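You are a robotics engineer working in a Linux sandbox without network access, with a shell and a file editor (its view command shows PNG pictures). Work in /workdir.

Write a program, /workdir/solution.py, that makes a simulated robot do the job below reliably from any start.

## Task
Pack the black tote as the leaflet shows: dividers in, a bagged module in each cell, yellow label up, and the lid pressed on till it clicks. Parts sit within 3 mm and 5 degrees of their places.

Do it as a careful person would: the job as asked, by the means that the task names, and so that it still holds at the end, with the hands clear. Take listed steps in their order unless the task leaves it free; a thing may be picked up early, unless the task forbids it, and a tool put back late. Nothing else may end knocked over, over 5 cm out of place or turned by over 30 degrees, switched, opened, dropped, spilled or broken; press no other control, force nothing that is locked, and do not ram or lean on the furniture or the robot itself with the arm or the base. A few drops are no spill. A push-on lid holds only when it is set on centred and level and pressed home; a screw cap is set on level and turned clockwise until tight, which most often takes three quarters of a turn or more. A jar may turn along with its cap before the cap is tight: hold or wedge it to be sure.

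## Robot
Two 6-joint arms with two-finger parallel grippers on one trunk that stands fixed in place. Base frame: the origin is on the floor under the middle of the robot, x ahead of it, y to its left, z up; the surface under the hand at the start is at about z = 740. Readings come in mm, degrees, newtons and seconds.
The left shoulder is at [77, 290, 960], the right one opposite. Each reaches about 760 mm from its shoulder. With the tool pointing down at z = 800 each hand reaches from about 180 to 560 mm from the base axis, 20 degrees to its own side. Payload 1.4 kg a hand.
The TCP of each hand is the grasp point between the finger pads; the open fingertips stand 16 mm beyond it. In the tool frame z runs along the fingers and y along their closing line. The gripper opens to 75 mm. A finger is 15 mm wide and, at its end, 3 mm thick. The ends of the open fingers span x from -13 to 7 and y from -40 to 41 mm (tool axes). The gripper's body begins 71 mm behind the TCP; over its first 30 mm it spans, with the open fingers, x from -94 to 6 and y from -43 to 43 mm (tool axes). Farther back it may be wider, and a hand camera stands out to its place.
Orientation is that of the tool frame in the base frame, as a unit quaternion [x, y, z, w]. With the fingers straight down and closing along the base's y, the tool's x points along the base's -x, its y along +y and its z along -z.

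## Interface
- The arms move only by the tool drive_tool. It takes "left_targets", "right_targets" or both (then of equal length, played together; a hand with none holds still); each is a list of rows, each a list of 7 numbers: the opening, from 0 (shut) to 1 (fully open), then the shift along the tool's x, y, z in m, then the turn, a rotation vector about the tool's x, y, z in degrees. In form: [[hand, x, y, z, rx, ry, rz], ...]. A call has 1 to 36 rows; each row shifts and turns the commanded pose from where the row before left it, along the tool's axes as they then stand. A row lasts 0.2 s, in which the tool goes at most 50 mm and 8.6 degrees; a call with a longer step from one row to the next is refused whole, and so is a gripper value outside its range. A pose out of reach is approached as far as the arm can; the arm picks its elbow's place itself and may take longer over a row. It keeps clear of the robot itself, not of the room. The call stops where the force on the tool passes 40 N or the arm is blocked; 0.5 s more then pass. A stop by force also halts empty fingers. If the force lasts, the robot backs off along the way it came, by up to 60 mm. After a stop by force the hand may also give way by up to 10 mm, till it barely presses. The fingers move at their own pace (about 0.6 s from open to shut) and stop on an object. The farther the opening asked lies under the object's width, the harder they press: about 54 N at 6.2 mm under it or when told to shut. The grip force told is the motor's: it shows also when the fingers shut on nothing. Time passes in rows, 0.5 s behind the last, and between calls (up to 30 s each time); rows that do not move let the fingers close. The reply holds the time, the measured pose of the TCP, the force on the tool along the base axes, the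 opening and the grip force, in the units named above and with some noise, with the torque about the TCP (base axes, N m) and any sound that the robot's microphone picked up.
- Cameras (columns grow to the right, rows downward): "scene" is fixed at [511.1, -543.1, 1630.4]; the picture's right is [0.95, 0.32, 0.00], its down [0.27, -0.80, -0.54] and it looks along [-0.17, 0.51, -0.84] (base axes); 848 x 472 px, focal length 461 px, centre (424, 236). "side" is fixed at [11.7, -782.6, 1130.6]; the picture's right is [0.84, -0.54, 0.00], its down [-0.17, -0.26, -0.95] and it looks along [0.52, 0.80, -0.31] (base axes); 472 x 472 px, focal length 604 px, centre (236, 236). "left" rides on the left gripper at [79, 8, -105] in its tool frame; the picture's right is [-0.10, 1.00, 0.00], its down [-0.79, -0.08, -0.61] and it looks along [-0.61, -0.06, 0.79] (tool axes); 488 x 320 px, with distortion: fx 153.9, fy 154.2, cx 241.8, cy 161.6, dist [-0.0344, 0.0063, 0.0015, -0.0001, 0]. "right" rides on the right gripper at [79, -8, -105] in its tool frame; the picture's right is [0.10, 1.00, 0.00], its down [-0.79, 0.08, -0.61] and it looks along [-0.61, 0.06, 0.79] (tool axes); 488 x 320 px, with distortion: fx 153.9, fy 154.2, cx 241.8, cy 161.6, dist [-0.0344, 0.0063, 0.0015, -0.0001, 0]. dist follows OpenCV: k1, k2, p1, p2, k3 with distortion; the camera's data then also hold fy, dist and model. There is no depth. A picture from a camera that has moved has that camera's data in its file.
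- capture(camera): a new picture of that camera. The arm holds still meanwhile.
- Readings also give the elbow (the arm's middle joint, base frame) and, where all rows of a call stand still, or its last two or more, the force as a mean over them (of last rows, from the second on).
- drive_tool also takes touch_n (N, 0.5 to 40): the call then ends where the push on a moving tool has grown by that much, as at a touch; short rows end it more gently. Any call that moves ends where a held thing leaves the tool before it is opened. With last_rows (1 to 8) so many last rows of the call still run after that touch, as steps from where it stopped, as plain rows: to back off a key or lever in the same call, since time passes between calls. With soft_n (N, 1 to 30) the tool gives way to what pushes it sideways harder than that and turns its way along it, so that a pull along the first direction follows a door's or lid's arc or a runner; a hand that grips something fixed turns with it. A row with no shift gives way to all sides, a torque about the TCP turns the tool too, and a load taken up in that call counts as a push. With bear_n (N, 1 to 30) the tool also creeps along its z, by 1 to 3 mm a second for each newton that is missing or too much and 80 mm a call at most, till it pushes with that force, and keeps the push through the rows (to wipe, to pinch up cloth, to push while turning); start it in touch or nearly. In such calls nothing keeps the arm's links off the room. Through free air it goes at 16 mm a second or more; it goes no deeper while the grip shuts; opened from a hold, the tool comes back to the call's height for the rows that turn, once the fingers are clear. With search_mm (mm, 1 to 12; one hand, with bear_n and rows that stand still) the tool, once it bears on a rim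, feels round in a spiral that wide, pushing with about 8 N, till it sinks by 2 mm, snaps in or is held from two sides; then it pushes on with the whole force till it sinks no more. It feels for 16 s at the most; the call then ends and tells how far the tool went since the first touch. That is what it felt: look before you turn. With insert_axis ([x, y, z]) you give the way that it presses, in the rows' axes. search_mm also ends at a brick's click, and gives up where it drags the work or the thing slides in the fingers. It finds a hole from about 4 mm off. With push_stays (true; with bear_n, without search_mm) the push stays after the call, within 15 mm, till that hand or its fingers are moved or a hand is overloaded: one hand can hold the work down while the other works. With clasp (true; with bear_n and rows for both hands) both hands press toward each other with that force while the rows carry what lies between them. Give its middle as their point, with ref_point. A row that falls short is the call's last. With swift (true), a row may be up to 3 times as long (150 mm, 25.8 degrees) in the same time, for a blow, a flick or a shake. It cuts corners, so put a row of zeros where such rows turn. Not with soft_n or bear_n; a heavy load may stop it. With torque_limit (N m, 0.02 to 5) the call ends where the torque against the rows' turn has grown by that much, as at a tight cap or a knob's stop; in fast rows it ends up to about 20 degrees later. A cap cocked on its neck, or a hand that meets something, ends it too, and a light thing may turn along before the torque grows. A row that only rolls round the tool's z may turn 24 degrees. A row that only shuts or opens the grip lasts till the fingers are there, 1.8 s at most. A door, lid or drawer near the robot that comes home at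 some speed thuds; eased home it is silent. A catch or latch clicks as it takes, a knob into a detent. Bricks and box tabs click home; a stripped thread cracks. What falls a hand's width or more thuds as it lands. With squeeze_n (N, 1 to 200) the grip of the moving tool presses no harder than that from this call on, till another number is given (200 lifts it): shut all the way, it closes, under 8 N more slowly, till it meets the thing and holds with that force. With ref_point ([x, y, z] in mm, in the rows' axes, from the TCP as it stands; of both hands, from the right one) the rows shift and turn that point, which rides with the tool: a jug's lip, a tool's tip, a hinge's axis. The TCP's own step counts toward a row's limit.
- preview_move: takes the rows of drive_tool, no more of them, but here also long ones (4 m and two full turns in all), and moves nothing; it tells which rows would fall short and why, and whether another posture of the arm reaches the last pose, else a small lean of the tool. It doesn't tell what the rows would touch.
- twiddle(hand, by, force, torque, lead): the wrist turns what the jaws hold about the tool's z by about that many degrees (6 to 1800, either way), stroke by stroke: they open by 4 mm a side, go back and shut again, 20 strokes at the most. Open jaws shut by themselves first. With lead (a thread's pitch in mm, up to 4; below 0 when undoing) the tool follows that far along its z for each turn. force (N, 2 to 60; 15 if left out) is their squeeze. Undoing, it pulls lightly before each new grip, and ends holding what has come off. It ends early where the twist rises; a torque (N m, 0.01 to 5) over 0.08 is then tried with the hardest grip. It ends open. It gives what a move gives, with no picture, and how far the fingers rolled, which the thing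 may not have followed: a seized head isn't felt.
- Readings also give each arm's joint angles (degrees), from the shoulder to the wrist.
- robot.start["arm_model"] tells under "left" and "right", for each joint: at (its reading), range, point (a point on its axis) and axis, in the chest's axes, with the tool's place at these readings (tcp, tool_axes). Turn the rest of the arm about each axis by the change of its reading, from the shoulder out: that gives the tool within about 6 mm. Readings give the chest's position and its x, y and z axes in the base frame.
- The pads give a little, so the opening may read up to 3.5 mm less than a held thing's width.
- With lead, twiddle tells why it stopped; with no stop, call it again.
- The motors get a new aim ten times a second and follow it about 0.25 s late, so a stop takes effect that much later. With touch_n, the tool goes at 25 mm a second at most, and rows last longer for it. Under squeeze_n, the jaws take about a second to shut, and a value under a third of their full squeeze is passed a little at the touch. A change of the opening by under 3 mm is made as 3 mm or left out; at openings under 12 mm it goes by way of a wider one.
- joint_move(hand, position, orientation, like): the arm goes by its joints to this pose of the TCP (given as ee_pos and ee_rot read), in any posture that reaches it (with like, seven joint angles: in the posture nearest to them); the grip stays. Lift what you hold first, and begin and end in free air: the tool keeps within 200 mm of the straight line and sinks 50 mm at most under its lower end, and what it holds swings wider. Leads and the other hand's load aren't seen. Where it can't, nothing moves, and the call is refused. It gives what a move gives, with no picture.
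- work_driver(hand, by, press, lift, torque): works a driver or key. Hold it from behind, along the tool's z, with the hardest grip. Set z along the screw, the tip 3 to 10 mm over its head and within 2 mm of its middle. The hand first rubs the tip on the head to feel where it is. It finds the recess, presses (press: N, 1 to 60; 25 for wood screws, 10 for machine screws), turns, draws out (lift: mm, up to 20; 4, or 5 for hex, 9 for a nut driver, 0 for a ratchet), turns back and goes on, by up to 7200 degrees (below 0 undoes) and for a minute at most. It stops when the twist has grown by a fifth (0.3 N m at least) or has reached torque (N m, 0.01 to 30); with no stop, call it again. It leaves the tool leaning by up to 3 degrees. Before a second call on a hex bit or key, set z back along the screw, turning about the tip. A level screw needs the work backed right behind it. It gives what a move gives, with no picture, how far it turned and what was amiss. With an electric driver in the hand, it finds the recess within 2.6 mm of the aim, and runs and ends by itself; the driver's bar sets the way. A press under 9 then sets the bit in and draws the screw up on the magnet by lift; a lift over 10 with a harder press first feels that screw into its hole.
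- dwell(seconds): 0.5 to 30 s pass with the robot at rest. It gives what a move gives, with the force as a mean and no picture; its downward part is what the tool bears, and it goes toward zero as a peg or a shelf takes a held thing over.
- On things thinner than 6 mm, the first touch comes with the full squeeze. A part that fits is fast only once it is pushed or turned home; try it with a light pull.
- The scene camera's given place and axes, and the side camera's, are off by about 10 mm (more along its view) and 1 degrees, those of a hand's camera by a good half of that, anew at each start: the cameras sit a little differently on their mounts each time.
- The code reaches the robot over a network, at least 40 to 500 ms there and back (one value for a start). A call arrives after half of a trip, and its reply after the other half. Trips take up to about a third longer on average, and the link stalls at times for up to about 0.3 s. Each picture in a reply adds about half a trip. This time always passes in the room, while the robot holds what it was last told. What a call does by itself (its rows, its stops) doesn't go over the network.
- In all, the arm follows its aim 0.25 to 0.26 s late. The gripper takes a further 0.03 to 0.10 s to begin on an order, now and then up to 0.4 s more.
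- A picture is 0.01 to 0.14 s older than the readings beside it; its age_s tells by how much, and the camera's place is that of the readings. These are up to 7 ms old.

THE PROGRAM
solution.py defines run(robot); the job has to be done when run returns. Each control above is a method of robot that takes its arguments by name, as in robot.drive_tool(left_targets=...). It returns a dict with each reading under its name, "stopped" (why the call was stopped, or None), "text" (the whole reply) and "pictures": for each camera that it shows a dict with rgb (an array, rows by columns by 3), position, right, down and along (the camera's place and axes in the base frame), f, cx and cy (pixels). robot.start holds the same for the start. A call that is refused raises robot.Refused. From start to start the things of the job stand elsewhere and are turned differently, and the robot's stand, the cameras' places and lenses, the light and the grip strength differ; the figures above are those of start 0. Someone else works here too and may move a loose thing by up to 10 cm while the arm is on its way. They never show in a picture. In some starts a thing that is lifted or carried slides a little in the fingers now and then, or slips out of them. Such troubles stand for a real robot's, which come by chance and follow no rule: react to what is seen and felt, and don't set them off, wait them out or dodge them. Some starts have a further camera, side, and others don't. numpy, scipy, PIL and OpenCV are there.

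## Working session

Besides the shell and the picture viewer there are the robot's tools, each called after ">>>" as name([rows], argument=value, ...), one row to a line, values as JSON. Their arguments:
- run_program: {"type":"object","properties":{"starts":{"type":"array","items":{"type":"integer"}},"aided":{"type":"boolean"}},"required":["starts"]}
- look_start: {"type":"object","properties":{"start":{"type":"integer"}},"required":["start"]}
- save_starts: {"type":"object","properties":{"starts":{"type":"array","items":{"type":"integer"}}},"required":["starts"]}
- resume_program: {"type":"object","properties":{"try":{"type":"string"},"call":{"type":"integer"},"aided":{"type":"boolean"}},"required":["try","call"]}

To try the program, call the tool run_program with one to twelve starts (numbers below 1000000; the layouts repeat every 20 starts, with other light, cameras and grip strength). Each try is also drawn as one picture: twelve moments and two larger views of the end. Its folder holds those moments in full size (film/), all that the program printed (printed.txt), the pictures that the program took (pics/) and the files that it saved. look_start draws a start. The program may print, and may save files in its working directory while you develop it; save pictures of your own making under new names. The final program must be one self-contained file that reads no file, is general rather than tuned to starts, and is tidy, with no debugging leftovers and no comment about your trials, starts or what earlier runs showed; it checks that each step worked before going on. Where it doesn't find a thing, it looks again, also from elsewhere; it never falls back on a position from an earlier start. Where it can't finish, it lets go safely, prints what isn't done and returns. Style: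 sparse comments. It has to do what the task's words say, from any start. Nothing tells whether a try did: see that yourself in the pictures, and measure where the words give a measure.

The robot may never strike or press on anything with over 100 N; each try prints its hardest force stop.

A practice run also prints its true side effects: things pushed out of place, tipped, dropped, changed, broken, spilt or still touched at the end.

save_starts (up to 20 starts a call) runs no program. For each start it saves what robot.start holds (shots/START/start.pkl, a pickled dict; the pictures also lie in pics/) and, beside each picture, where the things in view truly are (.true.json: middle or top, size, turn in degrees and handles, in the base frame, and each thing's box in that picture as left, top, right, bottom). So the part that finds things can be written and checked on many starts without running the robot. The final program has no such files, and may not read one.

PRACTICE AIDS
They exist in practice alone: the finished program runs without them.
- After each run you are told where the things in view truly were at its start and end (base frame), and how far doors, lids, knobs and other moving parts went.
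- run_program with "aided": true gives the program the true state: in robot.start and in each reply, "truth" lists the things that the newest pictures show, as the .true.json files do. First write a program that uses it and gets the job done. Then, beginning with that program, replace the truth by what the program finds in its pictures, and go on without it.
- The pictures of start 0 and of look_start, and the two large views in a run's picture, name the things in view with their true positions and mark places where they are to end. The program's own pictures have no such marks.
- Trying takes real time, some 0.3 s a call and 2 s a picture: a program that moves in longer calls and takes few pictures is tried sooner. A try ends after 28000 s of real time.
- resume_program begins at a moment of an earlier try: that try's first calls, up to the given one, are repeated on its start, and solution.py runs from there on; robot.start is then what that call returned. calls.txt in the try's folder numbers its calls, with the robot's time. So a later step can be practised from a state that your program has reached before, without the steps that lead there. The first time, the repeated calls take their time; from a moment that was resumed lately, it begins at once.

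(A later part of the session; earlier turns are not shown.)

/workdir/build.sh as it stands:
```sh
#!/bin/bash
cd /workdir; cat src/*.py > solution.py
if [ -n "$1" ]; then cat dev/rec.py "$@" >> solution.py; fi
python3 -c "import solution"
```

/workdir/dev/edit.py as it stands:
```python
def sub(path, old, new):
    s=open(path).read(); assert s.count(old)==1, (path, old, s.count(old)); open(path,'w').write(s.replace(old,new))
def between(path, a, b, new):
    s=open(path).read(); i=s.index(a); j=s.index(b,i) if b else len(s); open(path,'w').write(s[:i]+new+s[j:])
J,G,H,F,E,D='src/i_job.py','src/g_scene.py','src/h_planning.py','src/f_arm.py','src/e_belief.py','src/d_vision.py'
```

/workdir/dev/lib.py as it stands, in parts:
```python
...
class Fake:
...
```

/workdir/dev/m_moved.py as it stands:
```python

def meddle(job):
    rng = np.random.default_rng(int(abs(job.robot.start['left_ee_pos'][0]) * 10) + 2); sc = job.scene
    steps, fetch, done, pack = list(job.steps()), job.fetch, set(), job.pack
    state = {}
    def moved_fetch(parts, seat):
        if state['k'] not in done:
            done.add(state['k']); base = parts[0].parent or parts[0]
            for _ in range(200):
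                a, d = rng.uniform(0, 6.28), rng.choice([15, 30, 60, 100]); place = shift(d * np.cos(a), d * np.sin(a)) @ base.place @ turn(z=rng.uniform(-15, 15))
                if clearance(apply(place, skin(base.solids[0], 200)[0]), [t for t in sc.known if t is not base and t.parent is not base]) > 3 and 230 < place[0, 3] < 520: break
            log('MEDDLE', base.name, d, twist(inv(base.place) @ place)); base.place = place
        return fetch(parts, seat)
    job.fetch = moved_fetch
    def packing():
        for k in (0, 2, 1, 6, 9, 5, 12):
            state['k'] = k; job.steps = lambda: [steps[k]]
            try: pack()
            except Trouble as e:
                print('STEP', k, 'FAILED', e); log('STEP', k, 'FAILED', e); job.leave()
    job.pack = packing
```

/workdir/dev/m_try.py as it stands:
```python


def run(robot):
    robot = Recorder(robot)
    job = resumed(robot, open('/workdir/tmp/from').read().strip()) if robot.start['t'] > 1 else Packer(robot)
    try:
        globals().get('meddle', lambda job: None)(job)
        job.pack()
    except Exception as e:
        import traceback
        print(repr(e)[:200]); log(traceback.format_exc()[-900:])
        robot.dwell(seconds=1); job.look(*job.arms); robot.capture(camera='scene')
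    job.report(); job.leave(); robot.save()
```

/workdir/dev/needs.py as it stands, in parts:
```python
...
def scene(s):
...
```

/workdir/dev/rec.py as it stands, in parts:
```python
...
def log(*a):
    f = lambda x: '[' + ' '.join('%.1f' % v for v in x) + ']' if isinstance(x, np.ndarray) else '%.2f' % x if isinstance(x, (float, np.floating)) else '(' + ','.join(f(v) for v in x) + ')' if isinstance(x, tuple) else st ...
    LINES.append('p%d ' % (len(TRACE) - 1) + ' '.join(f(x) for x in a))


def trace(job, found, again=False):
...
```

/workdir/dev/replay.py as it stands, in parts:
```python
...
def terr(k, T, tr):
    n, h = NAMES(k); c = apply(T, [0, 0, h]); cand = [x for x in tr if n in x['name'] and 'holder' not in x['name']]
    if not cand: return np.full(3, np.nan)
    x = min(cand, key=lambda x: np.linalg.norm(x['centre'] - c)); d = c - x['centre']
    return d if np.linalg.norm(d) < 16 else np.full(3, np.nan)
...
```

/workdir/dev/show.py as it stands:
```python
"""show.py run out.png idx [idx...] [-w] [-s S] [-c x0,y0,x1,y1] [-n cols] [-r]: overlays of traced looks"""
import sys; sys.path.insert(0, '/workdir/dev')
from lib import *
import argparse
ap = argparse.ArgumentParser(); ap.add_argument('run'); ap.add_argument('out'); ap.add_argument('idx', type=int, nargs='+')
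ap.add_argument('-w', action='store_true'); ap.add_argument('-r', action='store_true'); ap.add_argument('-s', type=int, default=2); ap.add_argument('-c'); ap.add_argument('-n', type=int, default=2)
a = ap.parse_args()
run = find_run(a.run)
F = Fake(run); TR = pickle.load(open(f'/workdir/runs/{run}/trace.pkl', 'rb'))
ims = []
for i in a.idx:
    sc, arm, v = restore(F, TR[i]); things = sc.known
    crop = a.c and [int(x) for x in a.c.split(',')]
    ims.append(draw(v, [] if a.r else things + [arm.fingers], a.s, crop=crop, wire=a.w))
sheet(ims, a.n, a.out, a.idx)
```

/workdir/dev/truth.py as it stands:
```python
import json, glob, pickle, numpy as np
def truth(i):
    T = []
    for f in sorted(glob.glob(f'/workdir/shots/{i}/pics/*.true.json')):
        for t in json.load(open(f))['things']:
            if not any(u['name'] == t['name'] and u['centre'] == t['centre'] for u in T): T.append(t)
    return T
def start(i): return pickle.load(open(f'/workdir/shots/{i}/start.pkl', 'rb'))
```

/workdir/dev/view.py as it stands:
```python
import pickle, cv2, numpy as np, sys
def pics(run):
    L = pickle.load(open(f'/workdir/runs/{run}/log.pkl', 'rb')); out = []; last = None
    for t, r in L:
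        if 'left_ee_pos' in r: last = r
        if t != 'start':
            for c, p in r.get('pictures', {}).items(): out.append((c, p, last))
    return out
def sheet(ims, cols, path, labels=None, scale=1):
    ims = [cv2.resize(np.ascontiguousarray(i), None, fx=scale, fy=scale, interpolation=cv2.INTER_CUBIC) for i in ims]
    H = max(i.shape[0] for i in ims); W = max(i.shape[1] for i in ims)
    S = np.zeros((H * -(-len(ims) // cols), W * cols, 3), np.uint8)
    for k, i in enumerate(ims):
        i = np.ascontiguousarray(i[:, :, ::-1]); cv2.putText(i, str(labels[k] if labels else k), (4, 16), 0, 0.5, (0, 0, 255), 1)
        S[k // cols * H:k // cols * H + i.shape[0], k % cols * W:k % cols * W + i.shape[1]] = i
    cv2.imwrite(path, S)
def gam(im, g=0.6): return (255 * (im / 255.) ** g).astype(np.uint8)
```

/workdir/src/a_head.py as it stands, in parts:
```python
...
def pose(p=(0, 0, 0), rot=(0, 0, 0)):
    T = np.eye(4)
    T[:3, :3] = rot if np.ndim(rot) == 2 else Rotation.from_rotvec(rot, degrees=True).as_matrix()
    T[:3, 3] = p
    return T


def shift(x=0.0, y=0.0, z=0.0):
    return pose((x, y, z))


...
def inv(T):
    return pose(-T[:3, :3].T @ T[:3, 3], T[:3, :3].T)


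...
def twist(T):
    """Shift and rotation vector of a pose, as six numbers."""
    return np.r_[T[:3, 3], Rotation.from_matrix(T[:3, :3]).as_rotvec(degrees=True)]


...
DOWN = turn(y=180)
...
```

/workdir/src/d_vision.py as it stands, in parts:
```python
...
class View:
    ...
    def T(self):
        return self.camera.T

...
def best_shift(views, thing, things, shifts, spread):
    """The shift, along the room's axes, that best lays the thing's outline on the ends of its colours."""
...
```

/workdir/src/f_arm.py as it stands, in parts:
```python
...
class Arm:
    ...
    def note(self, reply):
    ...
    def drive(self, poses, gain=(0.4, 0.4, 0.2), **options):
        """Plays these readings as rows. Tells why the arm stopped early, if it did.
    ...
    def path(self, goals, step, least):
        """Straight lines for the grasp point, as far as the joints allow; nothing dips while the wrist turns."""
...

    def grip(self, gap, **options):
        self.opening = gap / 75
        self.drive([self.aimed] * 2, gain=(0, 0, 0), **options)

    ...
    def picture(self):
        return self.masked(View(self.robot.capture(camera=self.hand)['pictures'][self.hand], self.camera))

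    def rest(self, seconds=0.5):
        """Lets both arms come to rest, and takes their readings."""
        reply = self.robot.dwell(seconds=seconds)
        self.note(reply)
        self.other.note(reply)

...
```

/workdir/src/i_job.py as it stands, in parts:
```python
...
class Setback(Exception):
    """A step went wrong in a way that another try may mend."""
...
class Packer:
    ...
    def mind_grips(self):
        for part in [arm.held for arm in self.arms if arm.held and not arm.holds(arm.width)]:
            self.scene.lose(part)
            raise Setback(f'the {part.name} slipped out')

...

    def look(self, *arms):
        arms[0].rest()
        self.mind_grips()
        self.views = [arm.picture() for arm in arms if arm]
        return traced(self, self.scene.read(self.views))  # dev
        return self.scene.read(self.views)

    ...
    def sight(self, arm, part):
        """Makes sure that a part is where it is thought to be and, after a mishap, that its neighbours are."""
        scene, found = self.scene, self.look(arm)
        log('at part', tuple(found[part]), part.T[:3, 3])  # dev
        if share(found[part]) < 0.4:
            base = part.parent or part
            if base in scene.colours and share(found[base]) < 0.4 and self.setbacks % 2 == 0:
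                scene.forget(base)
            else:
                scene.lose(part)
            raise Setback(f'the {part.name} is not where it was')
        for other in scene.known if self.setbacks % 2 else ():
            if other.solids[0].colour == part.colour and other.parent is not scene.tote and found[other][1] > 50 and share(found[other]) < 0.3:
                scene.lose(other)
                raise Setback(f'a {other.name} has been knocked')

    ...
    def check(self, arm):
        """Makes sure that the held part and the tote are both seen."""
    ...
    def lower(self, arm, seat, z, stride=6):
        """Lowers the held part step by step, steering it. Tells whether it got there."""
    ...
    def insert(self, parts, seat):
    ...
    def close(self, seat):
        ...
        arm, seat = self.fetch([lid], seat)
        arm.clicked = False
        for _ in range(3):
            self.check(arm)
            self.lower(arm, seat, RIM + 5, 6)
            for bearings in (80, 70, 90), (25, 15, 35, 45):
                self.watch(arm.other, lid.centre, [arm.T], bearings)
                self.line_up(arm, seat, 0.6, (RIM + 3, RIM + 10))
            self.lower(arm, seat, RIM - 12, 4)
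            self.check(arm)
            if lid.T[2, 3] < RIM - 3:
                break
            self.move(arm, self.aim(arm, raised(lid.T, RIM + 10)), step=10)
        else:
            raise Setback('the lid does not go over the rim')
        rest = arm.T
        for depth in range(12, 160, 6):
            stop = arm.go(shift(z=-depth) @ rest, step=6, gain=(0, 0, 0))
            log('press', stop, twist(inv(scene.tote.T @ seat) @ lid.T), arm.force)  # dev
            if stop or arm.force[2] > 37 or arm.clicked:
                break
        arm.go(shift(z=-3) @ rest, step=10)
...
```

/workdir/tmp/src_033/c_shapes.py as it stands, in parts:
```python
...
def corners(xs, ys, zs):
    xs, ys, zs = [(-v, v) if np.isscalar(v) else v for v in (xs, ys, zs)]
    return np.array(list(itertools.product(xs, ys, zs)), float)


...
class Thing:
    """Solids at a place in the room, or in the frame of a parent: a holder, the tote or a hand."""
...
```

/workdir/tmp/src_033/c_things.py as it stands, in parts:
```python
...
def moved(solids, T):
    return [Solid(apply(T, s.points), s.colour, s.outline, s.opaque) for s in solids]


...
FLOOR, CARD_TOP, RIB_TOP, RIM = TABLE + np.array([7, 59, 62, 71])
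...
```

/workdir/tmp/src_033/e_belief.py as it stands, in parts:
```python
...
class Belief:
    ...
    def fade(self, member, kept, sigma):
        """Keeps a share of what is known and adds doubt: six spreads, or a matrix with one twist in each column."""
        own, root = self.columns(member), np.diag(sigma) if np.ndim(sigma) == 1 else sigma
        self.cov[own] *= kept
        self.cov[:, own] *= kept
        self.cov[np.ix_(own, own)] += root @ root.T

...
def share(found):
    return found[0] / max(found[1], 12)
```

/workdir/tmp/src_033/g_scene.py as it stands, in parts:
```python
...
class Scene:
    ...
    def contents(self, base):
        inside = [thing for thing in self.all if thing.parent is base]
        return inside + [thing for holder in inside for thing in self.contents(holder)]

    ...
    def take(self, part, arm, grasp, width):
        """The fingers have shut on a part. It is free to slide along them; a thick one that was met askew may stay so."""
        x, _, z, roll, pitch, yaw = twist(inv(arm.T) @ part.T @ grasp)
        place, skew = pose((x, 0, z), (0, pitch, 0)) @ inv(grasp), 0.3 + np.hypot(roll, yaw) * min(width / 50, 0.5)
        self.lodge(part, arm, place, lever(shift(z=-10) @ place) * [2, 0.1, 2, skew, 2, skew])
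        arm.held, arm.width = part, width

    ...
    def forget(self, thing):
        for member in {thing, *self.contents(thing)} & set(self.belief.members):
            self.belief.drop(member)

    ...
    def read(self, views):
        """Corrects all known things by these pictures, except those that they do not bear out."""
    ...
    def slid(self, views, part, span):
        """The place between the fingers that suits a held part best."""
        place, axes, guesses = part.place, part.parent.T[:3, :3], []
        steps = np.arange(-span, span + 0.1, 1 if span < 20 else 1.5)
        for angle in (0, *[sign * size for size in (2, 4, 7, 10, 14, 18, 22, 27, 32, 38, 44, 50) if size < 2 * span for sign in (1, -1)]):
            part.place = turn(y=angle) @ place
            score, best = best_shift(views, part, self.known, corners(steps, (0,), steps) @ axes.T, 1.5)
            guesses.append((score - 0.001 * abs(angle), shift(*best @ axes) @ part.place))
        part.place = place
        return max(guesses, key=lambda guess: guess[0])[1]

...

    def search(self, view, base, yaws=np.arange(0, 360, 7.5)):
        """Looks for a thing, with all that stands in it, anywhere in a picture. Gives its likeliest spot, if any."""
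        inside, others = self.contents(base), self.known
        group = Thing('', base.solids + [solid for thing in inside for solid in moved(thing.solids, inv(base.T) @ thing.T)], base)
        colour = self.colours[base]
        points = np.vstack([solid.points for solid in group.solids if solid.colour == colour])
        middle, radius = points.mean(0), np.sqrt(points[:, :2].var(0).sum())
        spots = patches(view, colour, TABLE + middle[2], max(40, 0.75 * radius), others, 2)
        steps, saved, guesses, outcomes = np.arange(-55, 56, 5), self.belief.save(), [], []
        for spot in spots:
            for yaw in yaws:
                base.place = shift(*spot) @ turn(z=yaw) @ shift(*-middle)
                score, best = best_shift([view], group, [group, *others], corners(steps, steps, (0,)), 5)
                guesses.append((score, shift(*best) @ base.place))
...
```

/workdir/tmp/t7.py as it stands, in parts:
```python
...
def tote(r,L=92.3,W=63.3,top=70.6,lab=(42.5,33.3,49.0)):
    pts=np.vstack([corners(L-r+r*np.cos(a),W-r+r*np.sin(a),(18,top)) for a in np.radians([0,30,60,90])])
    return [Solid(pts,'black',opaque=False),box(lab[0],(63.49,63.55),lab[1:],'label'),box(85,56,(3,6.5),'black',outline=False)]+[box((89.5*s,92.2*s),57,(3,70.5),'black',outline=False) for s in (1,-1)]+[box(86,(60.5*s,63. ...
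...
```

```bash
cd /workdir && cat > dev/t_heal.py <<'E'
import os; os.environ['OMP_NUM_THREADS'] = os.environ['OPENBLAS_NUM_THREADS'] = '1'
import sys; sys.path.insert(0,'/workdir/dev')
import lib
from lib import *
from replay import terr
lib.log=lambda *a:None
run='034_start61'; K=float(sys.argv[1]); F=Fake(run); TR=pickle.load(open(f'/workdir/runs/{run}/trace.pkl','rb')); SN=pickle.load(open(f'/workdir/runs/{run}/snaps.pkl','rb'))
n0=max(n for n in SN if n<TR[99]['call']); S=SN[n0]; sc=Scene(F)
R=sc.all+[x for a in sc.arms for x in (a,a.shoulder,a.offsets,a.sag,a.camera)]+[None]
for a in sc.arms: a.note(F.L[n0][1])
for i,(place,parent,leeway) in S['things'].items():
    R[i].place=place
    if parent is not None: R[i].parent,R[i].leeway=R[parent],leeway
sc.belief.members,sc.belief.cov=[R[i] for i in S['members']],S['cov']
for a,(o,h,s,aimed,*w) in zip(sc.arms,S['arms']): a.slack,a.solved=s,None
sc.lid.place=sc.lid.place@pose((-14.9,-1.4,0),(0,0,-0.7))
by={t['call']:i for i,t in enumerate(TR)}; views=[]
for n in range(n0+1,TR[137]['call']+1):
    c,r=F.L[n]
    if 'left_ee_pos' in r:
        for a in sc.arms:
            if a.hand+'_targets' in c[1] or c[0]=='dwell': a.note(r)
        if c[1].get('squeeze_n') and not sc.arms[1].held: sc.take(sc.lid,sc.arms[1],shift(0,0,33.9)@pose(rot=(15.7,0,179.3))@inv(DOWN),12)
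        continue
    i=by[n]; arm=[a for a in sc.arms if a.hand==c[1]['camera']][0]; F.now=r; views.append(arm.picture())
    if n+1 in by: continue
    if i==115 and K:
        for a in sc.arms:
            for m,s in (a.shoulder,[7,5,6,.5,1.4,.5]),(a.offsets,[1,1.5,1,2.3,1.6,2.6]),(a.sag,a.SAG),(a.camera,[2,2,4,.5,.5,.5]): sc.belief.fade(m,1.0,K*np.array(s))
    f=sc.read(views); tr=r['truth']+F.L[n-len(views)+1][1]['truth']; views=[]
    print(i,(terr(2,sc.lid.T,tr)-terr(1,sc.tote.T,tr)).round(1),terr(1,sc.tote.T,tr).round(1),f[sc.lid],f[sc.tote],twist(sc.lid.place).round(1))
E
(python3 dev/t_heal.py 0 > tmp/o1.txt 2>&1 & python3 dev/t_heal.py 0.3 > tmp/o2.txt 2>&1; wait); cat tmp/o1.txt; echo; tail -12 tmp/o2.txt
```

```text
99 [nan nan nan] [-2.3  3.3 -0. ] [ 97 163] [110 112] [ 240.2 -131.5  740.    -0.    -0.   -91. ]
100 [nan nan nan] [-2.4  3.4 -0. ] [109 189] [114 115] [ 240.4 -131.5  740.    -0.    -0.   -90.9]
102 [-2.1  3.4  0.3] [-2.4  3.4 -0. ] [259 273] [62 66] [ 18.9  -0.   31.  179.3   0.2 -15.8]
104 [-2.7  3.9  1.4] [-2.4  3.5 -0. ] [252 264] [59 61] [ 19.1   0.   31.  179.2   0.2 -15.9]
106 [-2.9  3.   1.4] [-2.4  3.4 -0. ] [197 248] [ 1 17] [ 19.3   0.   30.9 179.2   0.2 -15.9]
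108 [-3.9  2.5  1. ] [-2.4  3.5 -0. ] [246 262] [60 60] [ 19.4   0.1  31.  179.2   0.3 -15.9]
110 [-3.9  2.8  0.5] [-2.3  3.5 -0. ] [249 265] [60 60] [ 19.5   0.1  31.  179.1   0.3 -15.8]
112 [-2.5  3.2  1.5] [-2.3  3.5 -0. ] [255 262] [59 60] [ 19.6   0.1  30.7 179.    0.3 -16.2]
114 [-3.1  3.   0.7] [-2.3  3.5 -0. ] [233 261] [60 61] [ 19.6   0.1  30.9 179.    0.3 -16.1]
116 [-2.8  3.1  1.9] [-2.3  3.5 -0. ] [197 245] [ 0 16] [ 19.8   0.2  30.8 179.    0.3 -16. ]
118 [-3.3  2.9  1.4] [-2.3  3.5 -0. ] [196 246] [ 0 16] [ 19.8   0.2  30.9 178.9   0.3 -16.1]
120 [-3.5  3.7  1.7] [-2.3  3.5 -0. ] [195 247] [ 1 16] [ 19.9   0.2  30.9 178.9   0.2 -16.1]
122 [-2.9  2.5  0.7] [-2.3  3.5 -0. ] [257 268] [59 60] [ 19.8   0.2  30.9 178.9   0.2 -16. ]
124 [-4.2  3.1  0.5] [-2.3  3.5 -0. ] [247 266] [60 60] [ 19.8   0.2  30.9 179.    0.2 -15.9]
126 [-2.3  3.4  1.6] [-2.4  3.5 -0. ] [255 265] [59 60] [ 19.9   0.2  30.7 178.9   0.3 -16.3]
128 [-3.4  3.4  0.8] [-2.3  3.5 -0. ] [250 266] [59 60] [ 19.9   0.2  30.8 178.8   0.3 -16.3]
130 [-3.2  3.4  1.8] [-2.3  3.5 -0. ] [192 250] [ 1 17] [ 20.    0.2  30.7 178.8   0.2 -16.2]
132 [-4.2  2.3  1.1] [-2.3  3.5 -0. ] [250 268] [60 60] [ 20.1   0.2  30.8 178.8   0.2 -16.2]
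134 [-4.5  3.   1. ] [-2.3  3.5 -0. ] [247 265] [60 60] [ 20.1   0.2  30.8 178.8   0.2 -16.1]
136 [-2.6  2.4  1.2] [-2.4  3.5 -0. ] [258 265] [59 60] [ 20.1   0.3  30.6 178.7   0.2 -16.3]

114 [-3.1  3.   0.7] [-2.3  3.5 -0. ] [233 261] [60 61] [ 19.6   0.1  30.9 179.    0.3 -16.1]
116 [-2.8  3.1  1.9] [-2.3  3.5 -0. ] [197 245] [ 0 16] [ 19.8   0.2  30.8 179.    0.3 -16. ]
118 [-3.3  2.9  1.4] [-2.3  3.5 -0. ] [196 246] [ 0 16] [ 19.8   0.2  30.9 178.9   0.3 -16.1]
120 [-3.5  3.7  1.7] [-2.3  3.5 -0. ] [195 247] [ 1 16] [ 19.9   0.2  30.9 178.9   0.2 -16.1]
122 [-2.9  2.5  0.7] [-2.3  3.5 -0. ] [257 268] [59 60] [ 19.8   0.2  30.9 178.9   0.2 -16. ]
124 [-4.2  3.1  0.5] [-2.3  3.5 -0. ] [247 266] [60 60] [ 19.8   0.2  30.9 179.    0.2 -15.9]
126 [-2.3  3.4  1.6] [-2.4  3.5 -0. ] [255 265] [59 60] [ 19.9   0.2  30.7 178.9   0.3 -16.3]
128 [-3.4  3.4  0.8] [-2.3  3.5 -0. ] [250 266] [59 60] [ 19.9   0.2  30.8 178.8   0.3 -16.3]
130 [-3.2  3.4  1.8] [-2.3  3.5 -0. ] [192 250] [ 1 17] [ 20.    0.2  30.7 178.8   0.2 -16.2]
132 [-4.2  2.3  1.1] [-2.3  3.5 -0. ] [250 268] [60 60] [ 20.1   0.2  30.8 178.8   0.2 -16.2]
134 [-4.5  3.   1. ] [-2.3  3.5 -0. ] [247 265] [60 60] [ 20.1   0.2  30.8 178.8   0.2 -16.1]
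136 [-2.6  2.4  1.2] [-2.4  3.5 -0. ] [258 265] [59 60] [ 20.1   0.3  30.6 178.7   0.2 -16.3]
```

```bash
cd /workdir && sed -i 's/i==115 and K/i==114 and K/' dev/t_heal.py && (python3 dev/t_heal.py 0.3 > tmp/o1.txt 2>&1 & python3 dev/t_heal.py 0.7 > tmp/o2.txt 2>&1; wait); tail -12 tmp/o1.txt; echo; tail -12 tmp/o2.txt; python3 dev/show.py 034_start61 tmp/a.png 99 100 101 102 -s 2 -n 2
```

```text
114 [-5.3  2.8  0.4] [-2.3  3.6 -0. ] [245 264] [60 60] [ 19.7   0.1  30.8 179.    0.3 -16.1]
116 [-5.3  2.9  1.7] [-2.3  3.5 -0. ] [195 244] [ 0 16] [ 19.9   0.1  30.7 179.    0.3 -16. ]
118 [-5.9  2.7  1.3] [-2.3  3.5 -0. ] [194 247] [ 0 16] [ 20.    0.1  30.8 179.    0.2 -16.2]
120 [-6.2  3.5  1.6] [-2.3  3.5 -0. ] [192 247] [ 1 16] [ 20.1   0.1  30.8 179.    0.2 -16.1]
122 [-3.7  3.   1.1] [-2.4  3.5 -0. ] [249 265] [59 60] [ 20.    0.1  30.8 179.1   0.2 -16. ]
124 [-5.   3.7  0.9] [-2.4  3.5 -0. ] [247 266] [60 60] [ 20.1   0.1  30.9 179.1   0.2 -16. ]
126 [-5.2  3.3  1.3] [-2.4  3.5 -0. ] [199 267] [59 60] [ 20.2   0.1  30.7 179.    0.3 -16.4]
128 [-5.1  3.5  1.2] [-2.4  3.5 -0. ] [248 268] [59 60] [ 20.2   0.1  30.7 178.9   0.3 -16.3]
130 [-4.9  3.8  2.2] [-2.4  3.5 -0. ] [191 251] [ 0 17] [ 20.3   0.2  30.6 178.9   0.2 -16.3]
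132 [-5.4  2.8  1.6] [-2.4  3.5 -0. ] [247 266] [60 60] [ 20.4   0.2  30.7 178.9   0.2 -16.3]
134 [-5.6  3.6  1.6] [-2.4  3.5 -0. ] [244 265] [60 60] [ 20.4   0.1  30.6 178.9   0.2 -16.2]
136 [-3.8  4.2  2. ] [-2.4  3.4 -0. ] [253 261] [59 60] [ 18.9   0.3  30.7 178.6   0.2 -16.6]

114 [-7.6  4.3  1.9] [-2.3  3.6 -0. ] [246 267] [60 60] [ 19.8   0.1  30.7 179.    0.3 -16.1]
116 [ 0.8 -3.1 -2.4] [-2.3  3.6 -0. ] [207 240] [ 0 17] [ 19.9   0.1  30.7 179.    0.3 -16.1]
118 [ 0.8 -3.4 -3.1] [-2.3  3.6 -0. ] [208 242] [ 0 19] [ 20.    0.1  30.8 179.    0.3 -16.2]
120 [ 0.6 -2.6 -2.7] [-2.3  3.6 -0. ] [210 243] [ 2 16] [ 20.1   0.1  30.8 179.    0.3 -16.2]
122 [ 1.9 -3.3 -3. ] [-2.3  3.6 -0. ] [253 265] [59 60] [ 20.1   0.1  30.9 179.1   0.3 -16.1]
124 [ 0.8 -2.8 -3.3] [-2.3  3.6 -0. ] [248 265] [60 60] [ 20.1   0.1  30.9 179.1   0.3 -16.1]
126 [ 2.8 -2.4 -2.1] [-2.3  3.6 -0. ] [249 261] [59 60] [ 20.2   0.1  30.7 179.    0.3 -16.4]
128 [ 1.8 -2.4 -1.7] [-2.3  3.6 -0. ] [257 267] [59 60] [ 20.2   0.1  30.8 178.9   0.3 -16.5]
130 [ 1.  -1.5 -1.2] [-2.3  3.6 -0. ] [210 243] [ 0 18] [ 20.3   0.1  30.7 178.9   0.3 -16.4]
132 [ 0.6 -2.9 -2.2] [-2.3  3.6 -0. ] [250 265] [60 60] [ 20.4   0.1  30.7 178.9   0.3 -16.4]
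134 [ 0.6 -2.1 -2.4] [-2.3  3.6 -0. ] [246 263] [60 60] [ 20.4   0.1  30.7 179.    0.2 -16.3]
136 [ 2.2 -2.9 -2.2] [-2.4  3.6 -0. ] [255 261] [59 60] [ 20.5   0.2  30.5 178.9   0.3 -16.6]
```

```bash
cd /workdir && for r in runs/032* runs/033* runs/034_start5*; do echo $r; awk '/plan lid/{f=1} f&&/ held /{printf "%s %s%s; ", $1,$3,$4} END{print ""}' $r/log.txt | cut -c1-330; done; python3 dev/show.py 034_start61 tmp/a.png 106 154 -s 6 -n 2 -c 55,60,225,220
```

```text
runs/032_start66
p153 (268,276)(66,66); p155 (274,282)(11,18); p157 (270,281)(10,18); p159 (270,274)(64,65); p161 (261,267)(64,65); p163 (260,271)(65,65); p165 (272,281)(12,19); p167 (275,282)(11,20); p169 (273,281)(11,20); p171 (268,275)(64,64); p173 (264,267)(62,64); p175 (270,273)(63,64); p177 (269,277)(10,19); p179 (270,275)(64,65); p181 (26
runs/032_start69
p173 (250,267)(59,59); p175 (263,273)(5,17); p177 (248,261)(58,60); p179 (245,258)(57,60); p181 (244,264)(60,61); p183 (267,270)(5,17); p185 (268,272)(5,18); p187 (242,264)(60,60); p189 (250,265)(58,59); p191 (246,264)(59,60); p193 (256,258)(55,57); 
runs/032_start74
p164 (261,277)(57,72); p166 (250,267)(17,39); p168 (249,266)(19,40); p170 (258,277)(59,71); p172 (259,276)(60,71); p174 (263,278)(58,69); p176 (263,273)(55,66); 
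runs/032_start77
p165 (342,400)(76,82); p167 (352,397)(17,30); p169 (328,399)(19,34); p171 (343,400)(17,32); p173 (342,404)(76,83); p175 (358,397)(74,82); 
runs/032_start88
p157 (278,293)(64,70); p159 (293,294)(7,18); p161 (293,295)(8,19); p163 (276,290)(62,69); p165 (271,280)(58,65); 
runs/032_start97
p179 (341,354)(69,70); p181 (327,356)(20,26); p183 (328,354)(69,70); p185 (347,354)(67,68); p187 (312,331)(62,66); p189 (298,334)(64,64); p191 (309,330)(13,19); p193 (314,330)(13,18); p195 (322,335)(62,65); p197 (320,334)(59,62); 
runs/033_start43
p138 (242,258)(57,61); p140 (247,248)(8,15); p142 (248,248)(7,15); p144 (247,252)(55,58); p146 (247,248)(53,56); 
runs/033_start44
p131 (276,318)(55,61); p133 (296,311)(10,17); p135 (303,322)(58,63); p137 (313,314)(47,63); 
runs/033_start50
p153 (267,288)(67,68); p155 (259,288)(12,19); p157 (258,287)(12,19); p159 (275,290)(62,67); p161 (272,285)(59,64); 
runs/033_start52
p142 (229,248)(60,60); p144 (218,239)(8,15); p146 (239,240)(10,16); p148 (227,246)(57,58); p150 (228,241)(54,55); 
runs/034_start53
p140 (252,274)(61,67); p142 (252,264)(11,16); p144 (252,265)(12,19); p146 (252,265)(14,20); p148 (254,266)(16,21); p150 (243,283)(64,74); p152 (273,274)(59,70); 
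runs/034_start55
p99 (298,320)(72,80); p101 (296,311)(18,23); p103 (278,318)(67,77); p105 (297,310)(62,73); 
runs/034_start58
p90 (262,266)(56,59); p92 (260,260)(11,16); p94 (266,266)(58,60); p96 (259,259)(56,57); 
```

View /workdir/tmp/a.png

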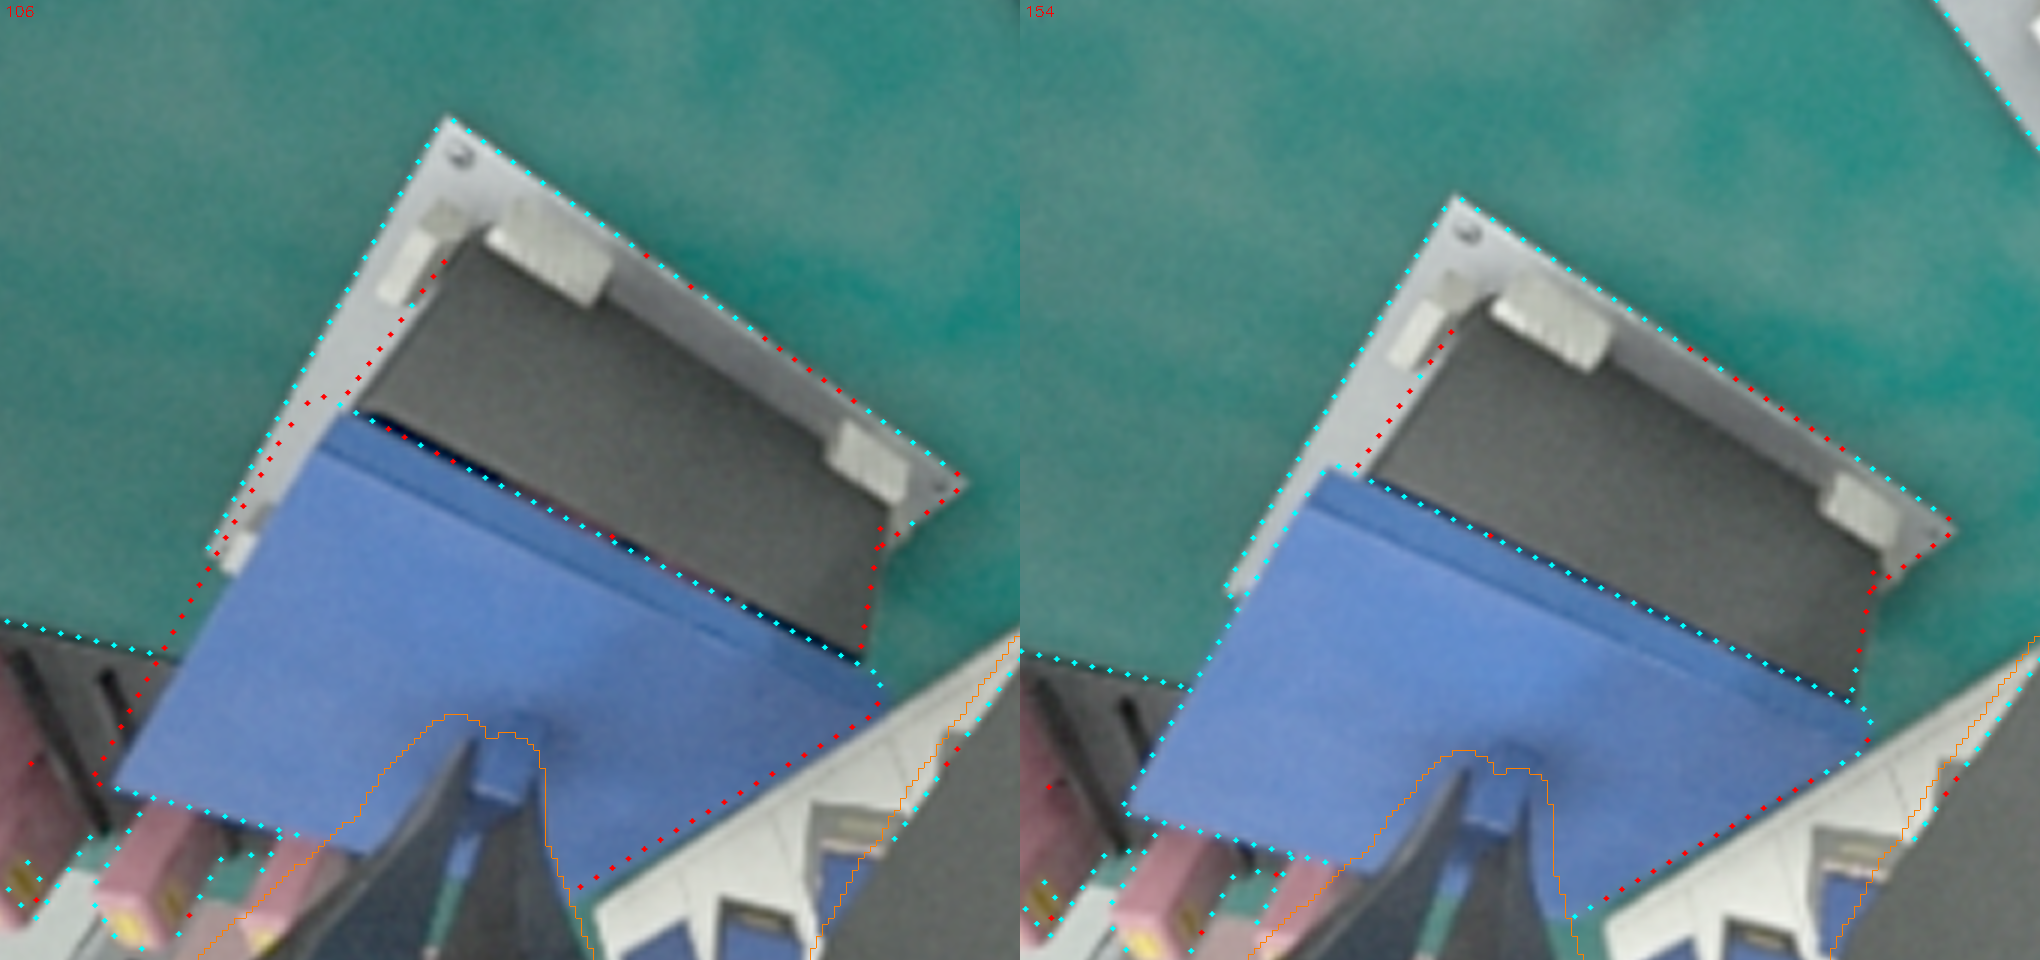

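```bash
cd /workdir && PYTHONPATH=dev python3 - <<'E'
from edit import *
sub(G,'''        place, axes, guesses = part.place, part.parent.T[:3, :3], []
        steps = np.arange(-span, span + 0.1, 1 if span < 20 else 1.5)
''','''        place, axes, guesses = part.place, part.parent.T[:3, :3], []
        steps, far = np.arange(-span, span + 0.1, 1 if span < 20 else 1.5), np.arange(span, 0.4 * part.length)
        shifts = np.vstack([corners(steps, (0,), steps) @ axes.T, np.outer(np.r_[far, -far], part.T[:3, 0])])
''')
sub(G,"best_shift(views, part, self.known, corners(steps, (0,), steps) @ axes.T, 1.5)","best_shift(views, part, self.known, shifts, 1.5)")
sub(G,'''    def search(self, view, base, yaws=np.arange(0, 360, 7.5)):
        """Looks for a thing, with all that stands in it, anywhere in a picture. Gives its likeliest spot, if any."""
        inside, others = self.contents(base), self.known
        group = Thing('', base.solids + [solid for thing in inside for solid in moved(thing.solids, inv(base.T) @ thing.T)], base)
        colour = self.colours[base]
''','''    def grouped(self, base):
        """A thing and all that stands in it, as one."""
        return Thing('', base.solids + [solid for thing in self.contents(base) for solid in moved(thing.solids, inv(base.T) @ thing.T)], base)

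    def displaced(self, view, base):
        """Whether a thing suits a picture best farther from its assumed place than an arm's errors account for."""
        group, steps = self.grouped(base), np.arange(-105, 106, 3)
        others = [thing for thing in self.known if base not in (thing, thing.parent)]
        return np.linalg.norm(best_shift([view], group, [group, *others], corners(steps, steps, (0,)), 4.5)[1]) > 13

    def search(self, view, base, yaws=np.arange(0, 360, 7.5)):
        """Looks for a thing, with all that stands in it, anywhere in a picture. Gives its likeliest spot, if any."""
        group, inside, others, colour = self.grouped(base), self.contents(base), self.known, self.colours[base]
''')
sub(J,'''    def look(self, *arms):
        arms[0].rest()
        self.mind_grips()
        self.views = [arm.picture() for arm in arms if arm]
''','''    def look(self, *arms, loose=None):
        """Corrects what is known by new pictures, unless a loose thing shows in them to have been moved."""
        arms[0].rest()
        self.mind_grips()
        self.views = [arm.picture() for arm in arms if arm]
        if loose and self.scene.displaced(self.views[0], loose):
            self.scene.forget(loose)
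            raise Setback(f'the {loose.name} has been moved')
''')
sub(J,'''        scene, found = self.scene, self.look(arm)
        log('at part', tuple(found[part]), part.T[:3, 3])  # dev
        if share(found[part]) < 0.4:
            base = part.parent or part
            if base in scene.colours and share(found[base]) < 0.4 and self.setbacks % 2 == 0:
                scene.forget(base)
''','''        scene, base = self.scene, part.parent or part
        loose = base if base in scene.colours and self.setbacks % 2 == 0 else None
        found = self.look(arm, loose=loose)
        log('at part', tuple(found[part]), part.T[:3, 3])  # dev
        if share(found[part]) < 0.4:
            if loose and share(found[base]) < 0.4:
                scene.forget(base)
''')
sub(J,'''            self.lower(arm, seat, RIM - 12, 4)
            self.check(arm)
''','''            self.lower(arm, seat, RIM - 12, 4)
            if lid.T[2, 3] > RIM - 3:
                arm.feel_down()
                log('felt', twist(inv(scene.tote.T @ seat) @ lid.T), arm.force)  # dev
            self.check(arm)
''')
sub(F,'''    def grip(self, gap, **options):
''','''    def feel_down(self):
        """Feels round with a light push till what is held sinks over the rim that it bears on."""
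        self.drive([self.aimed] * 2, bear_n=9, search_mm=6, insert_axis=[float(v) for v in -self.T[2, :3]])
        self.aimed = self.read

    def grip(self, gap, **options):
''')
open('dev/m_lid.py','w').write('''

def meddle(job):
    sc = job.scene
    sc.lid.place = sc.lid.place @ pose((-14.9, -1.4, 0), (0, 0, -0.7))
    sc.displaced = lambda *a: False
    steps = list(job.steps()); job.steps = lambda: steps[12:]
''')
E
grep -n SNAP runs/034_start61/log.txt; echo 034_start61 > tmp/from; ./build.sh dev/m_try.py dev/m_lid.py; sed -n 1,3p runs/034_start61/calls.txt; grep -n "dwell" runs/034_start61/calls.txt | sed -n 1,3p
```

```text
83:p23 SNAP 125 270.00
128:p35 SNAP 185 375.90
164:p47 SNAP 241 485.20
207:p63 SNAP 301 611.60
267:p82 SNAP 375 784.70
314:p98 SNAP 441 915.40
506:p164 SNAP 692 1319.80
1 2.2 s drive_tool
2 3.5 s dwell
3 3.9 s capture
2:2 3.5 s dwell
5:5 7.6 s dwell
8:8 11.2 s dwell
```

>>> resume_program(try="034_start61", call=441, aided=true)

```text
start 61: the program ran to its end; ended at 1252 s after 184 calls; force stops 0; side effects: none; picture: runs/035_start61/film.png
truly, at the start (base frame, mm): short divider middle [321.0, 191.0, 772.0], turned -100.0 degrees; long divider middle [360.0, 184.0, 772.0], turned -100.0 degrees; long divider middle [395.0, 178.0, 772.0], turned -100.0 degrees; long divider middle [431.0, 172.0, 772.0], turned -100.0 degrees; bagged module middle [262.0, -396.0, 774.0], turned -74.0 degrees; bagged module middle [314.0, -381.0, 774.0], turned -74.0 degrees; bagged module middle [366.0, -366.0, 774.0], turned -74.0 degrees; bagged module middle [418.0, -350.0, 774.0], turned -74.0 degrees; bagged module middle [292.0, -496.0, 774.0], turned -74.0 degrees; bagged module middle [344.0, -481.0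, 774.0], turned -74.0 degrees; bagged module middle [395.0, -465.0, 774.0], turned -74.0 degrees; bagged module middle [447.0, -450.0, 774.0], turned -74.0 degrees; blue lid middle [243.0, -150.0, 758.0], turned -90.0 degrees; black tote middle [430.0, -120.0, 777.0], turned -90.0 degrees; bag holder middle [355.0, -423.0, 747.0], turned -74.0 degrees; divider holder middle [376.0, 182.0, 751.0], turned -100.0 degrees
truly, at the end (base frame, mm): short divider middle [429.0, -121.0, 773.0], turned 0.0 degrees; long divider middle [360.0, 184.0, 772.0], turned -100.0 degrees; long divider middle [460.0, -120.0, 773.0], turned -90.0 degrees; long divider middle [430.0, -121.0, 773.0], turned -90.0 degrees; bagged module middle [262.0, -396.0, 774.0], turned -74.0 degrees; bagged module middle [314.0, -381.0, 774.0], turned -74.0 degrees; bagged module middle [444.0, -76.0, 776.0], turned -90.0 degrees; bagged module middle [414.0, -76.0, 776.0], turned -91.0 degrees; bagged module middle [445.0, -166.0, 776.0], turned -89.0 degrees; bagged module middle [344.0, -481.0, 774.0], turned -74.0 degrees; bagged module middle [395.0, -465.0, 774.0], turned -74.0 degrees; bagged module middle [447.0, -450.0, 774.0], turned -74.0 degrees; blue lid middle [429.0, -121.0, 821.0], turned -90.0 degrees; bag holder middle [355.0, -423.0, 747.0], turned -74.0 degrees; scrap tray middle [345.0, 550.0, 754.0], turned -93.0 degrees; divider holder middle [376.0, 182.0, 751.0], turned -100.0 degrees
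the left arm was stopped on its way; trying again
The tote is packed and its lid has clicked.
```

```bash
cd /workdir; grep -v "  cen" runs/035_start61/log.txt | cut -c1-330
```

```text
p-1 plan lid 0.19 (right,[0.0 0.0 33.9],[15.7 -0.0 179.3])
p0 at part (97,163) [240.2 -131.5 740.0]
p1 at part (110,190) [240.4 -131.5 740.0]
p1 gripped 11.40 54.10 [0.2 0.1 0.3] [0.2 -0.4 -1.2 -0.1 0.3 0.2]
p1 align [3.9 2.3 1.1] [0.9 1.5 0.0] 0.03 140
p1 slid [11.7 0.0 -0.1 -0.0 -0.1 -0.0] (208,318) (256,273)
p3 held (256,273) (64,67) in tote [-11.5 -0.5 89.4 0.1 0.1 -179.8]
p3   low [2.9 -1.3 21.0 -0.5 -0.1 0.1] [0.9 0.4 -1.4] -0.78
p3   low [-1.4 -0.1 17.2 -0.2 0.2 -0.0] [0.2 -0.1 0.2] 1.13
p3   low [-2.0 -0.4 12.7 0.1 0.1 0.1] [0.4 -0.4 -0.4] -0.14
p3    TEXT 20 left hand out of reach, approached as far as the arm can: row 3 (row 3: the arm would meet the other arm; short by 22.0 mm and 7.0 degrees)
p3    TEXT 21 left hand out of reach, approached as far as the arm can: row 2 (row 2: the arm would meet the other arm; short by 20.0 mm and 6.0 degrees)
p3 SETBACK the left arm was stopped on its way
p3 plan lid 0.00 (right,[-13.6 -0.1 33.5],[-16.4 0.1 -179.1])
p5 held (251,264) (57,60) in tote [0.4 2.8 83.4 -0.5 1.1 -179.8]
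p5   low [-1.6 -0.7 19.3 -0.1 0.0 0.1] [1.4 1.9 -0.9] -0.22
p5   low [-1.5 -0.1 15.2 0.1 0.1 0.2] [0.1 1.5 -0.5] 1.50
p7 held (200,246) (1,17) in tote [0.2 0.2 77.1 -0.2 -0.1 -180.0]
p9 held (252,267) (60,60) in tote [-0.2 0.9 76.7 0.1 0.1 180.0]
p11 held (250,266) (60,60) in tote [-0.4 0.2 76.6 -0.2 0.3 179.9]
p11   low [0.6 1.4 12.2 0.3 -0.1 -0.3] [-4.3 -1.5 -0.5] 1.70
p11   low [0.3 0.7 9.8 0.1 -0.1 -0.1] [-0.4 -1.1 0.5] 2.95
p11   low [0.1 1.1 9.8 0.2 0.1 -0.2] [3.8 1.8 2.6] 6.73
p11   low [-0.2 0.7 9.4 0.1 -0.0 -0.1] [1.2 0.8 4.7] 10.67
p11   low [-0.0 1.0 9.4 0.2 -0.0 -0.1] [1.7 1.2 6.4] 14.21
p11   low [-0.4 0.8 9.0 0.5 0.2 0.0] [4.6 2.8 6.7] 17.47
p11    TEXT 52 the right tool went since the first touch: [1.0, 1.3, -1.1]
p11 felt [-4.1 -0.4 6.5 -1.0 1.9 0.4] [1.1 0.0 7.1]
p11 slid [3.3 -0.1 1.3 -0.2 -1.3 0.0] (73,262) (251,259)
p13 held (251,259) (59,60) in tote [0.7 -2.4 71.3 0.8 2.0 -179.5]
p15 held (251,260) (59,60) in tote [1.3 -2.1 71.5 0.7 2.1 -179.5]
p17 held (204,250) (2,16) in tote [0.5 0.0 73.0 -0.1 -0.3 179.8]
p19 held (216,248) (8,16) in tote [0.2 -0.4 73.0 0.1 -0.1 179.8]
p21 held (263,269) (59,60) in tote [-1.0 3.6 74.4 -0.9 1.1 -179.5]
p23 held (259,267) (57,60) in tote [-0.9 0.1 74.5 0.0 -0.2 180.0]
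p25 held (261,268) (58,60) in tote [-0.2 -0.6 74.9 0.1 0.2 179.7]
p25   low [-0.2 0.2 11.6 0.1 0.0 -0.0] [0.0 0.1 0.5] -22.73
p25   low [-1.0 1.6 10.8 0.5 0.3 0.1] [-0.1 -0.2 0.1] -19.19
p25   low [-1.2 1.5 10.7 0.6 0.2 0.1] [3.9 2.5 4.1] -14.71
p25   low [-1.3 1.6 10.3 0.6 0.2 0.1] [2.0 0.7 4.6] -10.82
p25   low [-1.0 2.0 10.0 0.9 0.4 0.0] [2.0 1.9 7.0] -6.49
p25   low [-1.1 1.6 9.6 0.8 0.4 0.0] [0.7 -0.5 8.6] -3.14
p25   low [-1.3 1.5 9.2 0.8 0.4 0.0] [-0.3 -0.4 8.5] 0.62
p25   low [-1.0 1.5 8.4 0.6 0.4 -0.0] [-0.8 -0.4 10.0] 3.96
p25   low [-1.6 1.3 7.6 0.6 0.4 -0.0] [-0.2 0.1 11.8] 7.19
p25   low [-1.6 1.4 7.1 0.6 0.4 -0.0] [1.5 1.1 13.9] 10.83
p25   low [-1.9 1.3 6.5 0.3 0.4 -0.1] [0.1 0.0 15.2] 14.43
p25   low [-1.3 1.5 5.8 0.4 0.4 -0.2] [-0.5 -2.4 16.5] 18.01
p25    TEXT 111 the right tool went since the first touch: [-1.5, -1.5, 0.3]
p25 felt [-3.2 -1.0 6.6 0.5 3.6 -0.3] [2.5 -1.8 9.9]
p25 slid [3.6 -0.2 2.4 -0.4 -3.4 0.1] (50,262) (258,267)
p27 held (258,267) (58,59) in tote [-0.5 -1.2 71.7 -0.2 -0.3 179.8]
p29 held (263,269) (58,60) in tote [-0.1 -1.0 71.9 -0.2 -0.4 179.9]
p31 held (252,252) (10,17) in tote [-2.2 3.7 73.8 -1.2 1.2 -180.0]
p33 held (234,251) (9,16) in tote [-0.8 -1.1 73.7 0.3 0.4 179.9]
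p35 held (236,250) (9,16) in tote [0.5 -0.4 74.4 -0.3 0.1 179.9]
p37 held (264,269) (58,60) in tote [-1.3 0.4 74.0 -0.2 -0.2 -179.8]
p39 held (262,268) (58,60) in tote [-0.6 -0.0 74.8 -0.2 -0.3 -179.9]
p39   low [-0.0 1.0 10.7 0.3 -0.1 -0.0] [-1.1 0.6 -1.2] -20.14
p39   low [-1.2 0.0 6.4 -0.2 0.1 0.2] [0.0 -0.4 0.4] -20.09
p39   low [-0.5 0.0 2.3 -0.1 0.1 0.1] [0.0 1.1 -0.7] -19.56
p39   low [-1.0 -0.2 0.6 -0.1 0.1 0.2] [0.1 -0.6 2.6] -17.25
p39   low [-0.7 -0.1 0.2 -0.1 0.1 0.1] [2.0 2.1 4.8] -14.07
p39   low [-0.9 -0.2 -0.1 -0.2 0.2 0.0] [0.4 0.0 6.5] -11.21
p39   low [-0.4 0.3 -0.0 0.1 0.3 -0.0] [0.8 1.3 7.1] -7.93
p39   low [-0.4 0.3 -0.4 0.1 0.3 -0.0] [0.7 1.5 8.2] -4.94
p39   low [-0.4 0.1 -1.1 0.0 0.3 -0.2] [0.0 0.4 11.1] -3.41
p39   low [-0.2 0.4 -1.0 0.2 0.3 -0.1] [0.3 0.6 10.3] -0.88
p39   low [-0.1 0.3 -1.4 0.3 0.2 -0.1] [-0.9 0.6 9.8] 0.81
p39   low [-0.1 0.3 -1.6 0.2 0.3 -0.3] [-2.0 -0.2 10.6] 2.46
p41 held (225,262) (55,57) in tote [-0.8 -1.2 62.1 0.1 0.2 179.8]
p41 press False [0.8 1.4 -0.7 0.1 -0.0 -0.1] [-3.2 -0.9 15.0]
p41 press False [-0.0 1.2 -1.0 0.1 -0.1 -0.1] [-1.6 -1.5 19.4]
p41 press False [-0.4 1.5 -1.4 0.3 -0.0 -0.1] [-2.5 -1.3 20.1]
p41    TEXT 176 heard: snap
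p41 press False [-0.4 0.8 -2.8 0.1 -0.0 -0.2] [-3.9 -2.2 22.3]
p41 align [11.0 8.9 4.9] [0.0 0.0 0.0] 0.50 159
p41 doubt ((143,268),(143,272))
p43 LID True (235,249) [-0.4 -0.2 -0.1 -0.1 -0.1 -0.1]
p43 SNAP 623 1243.90
```

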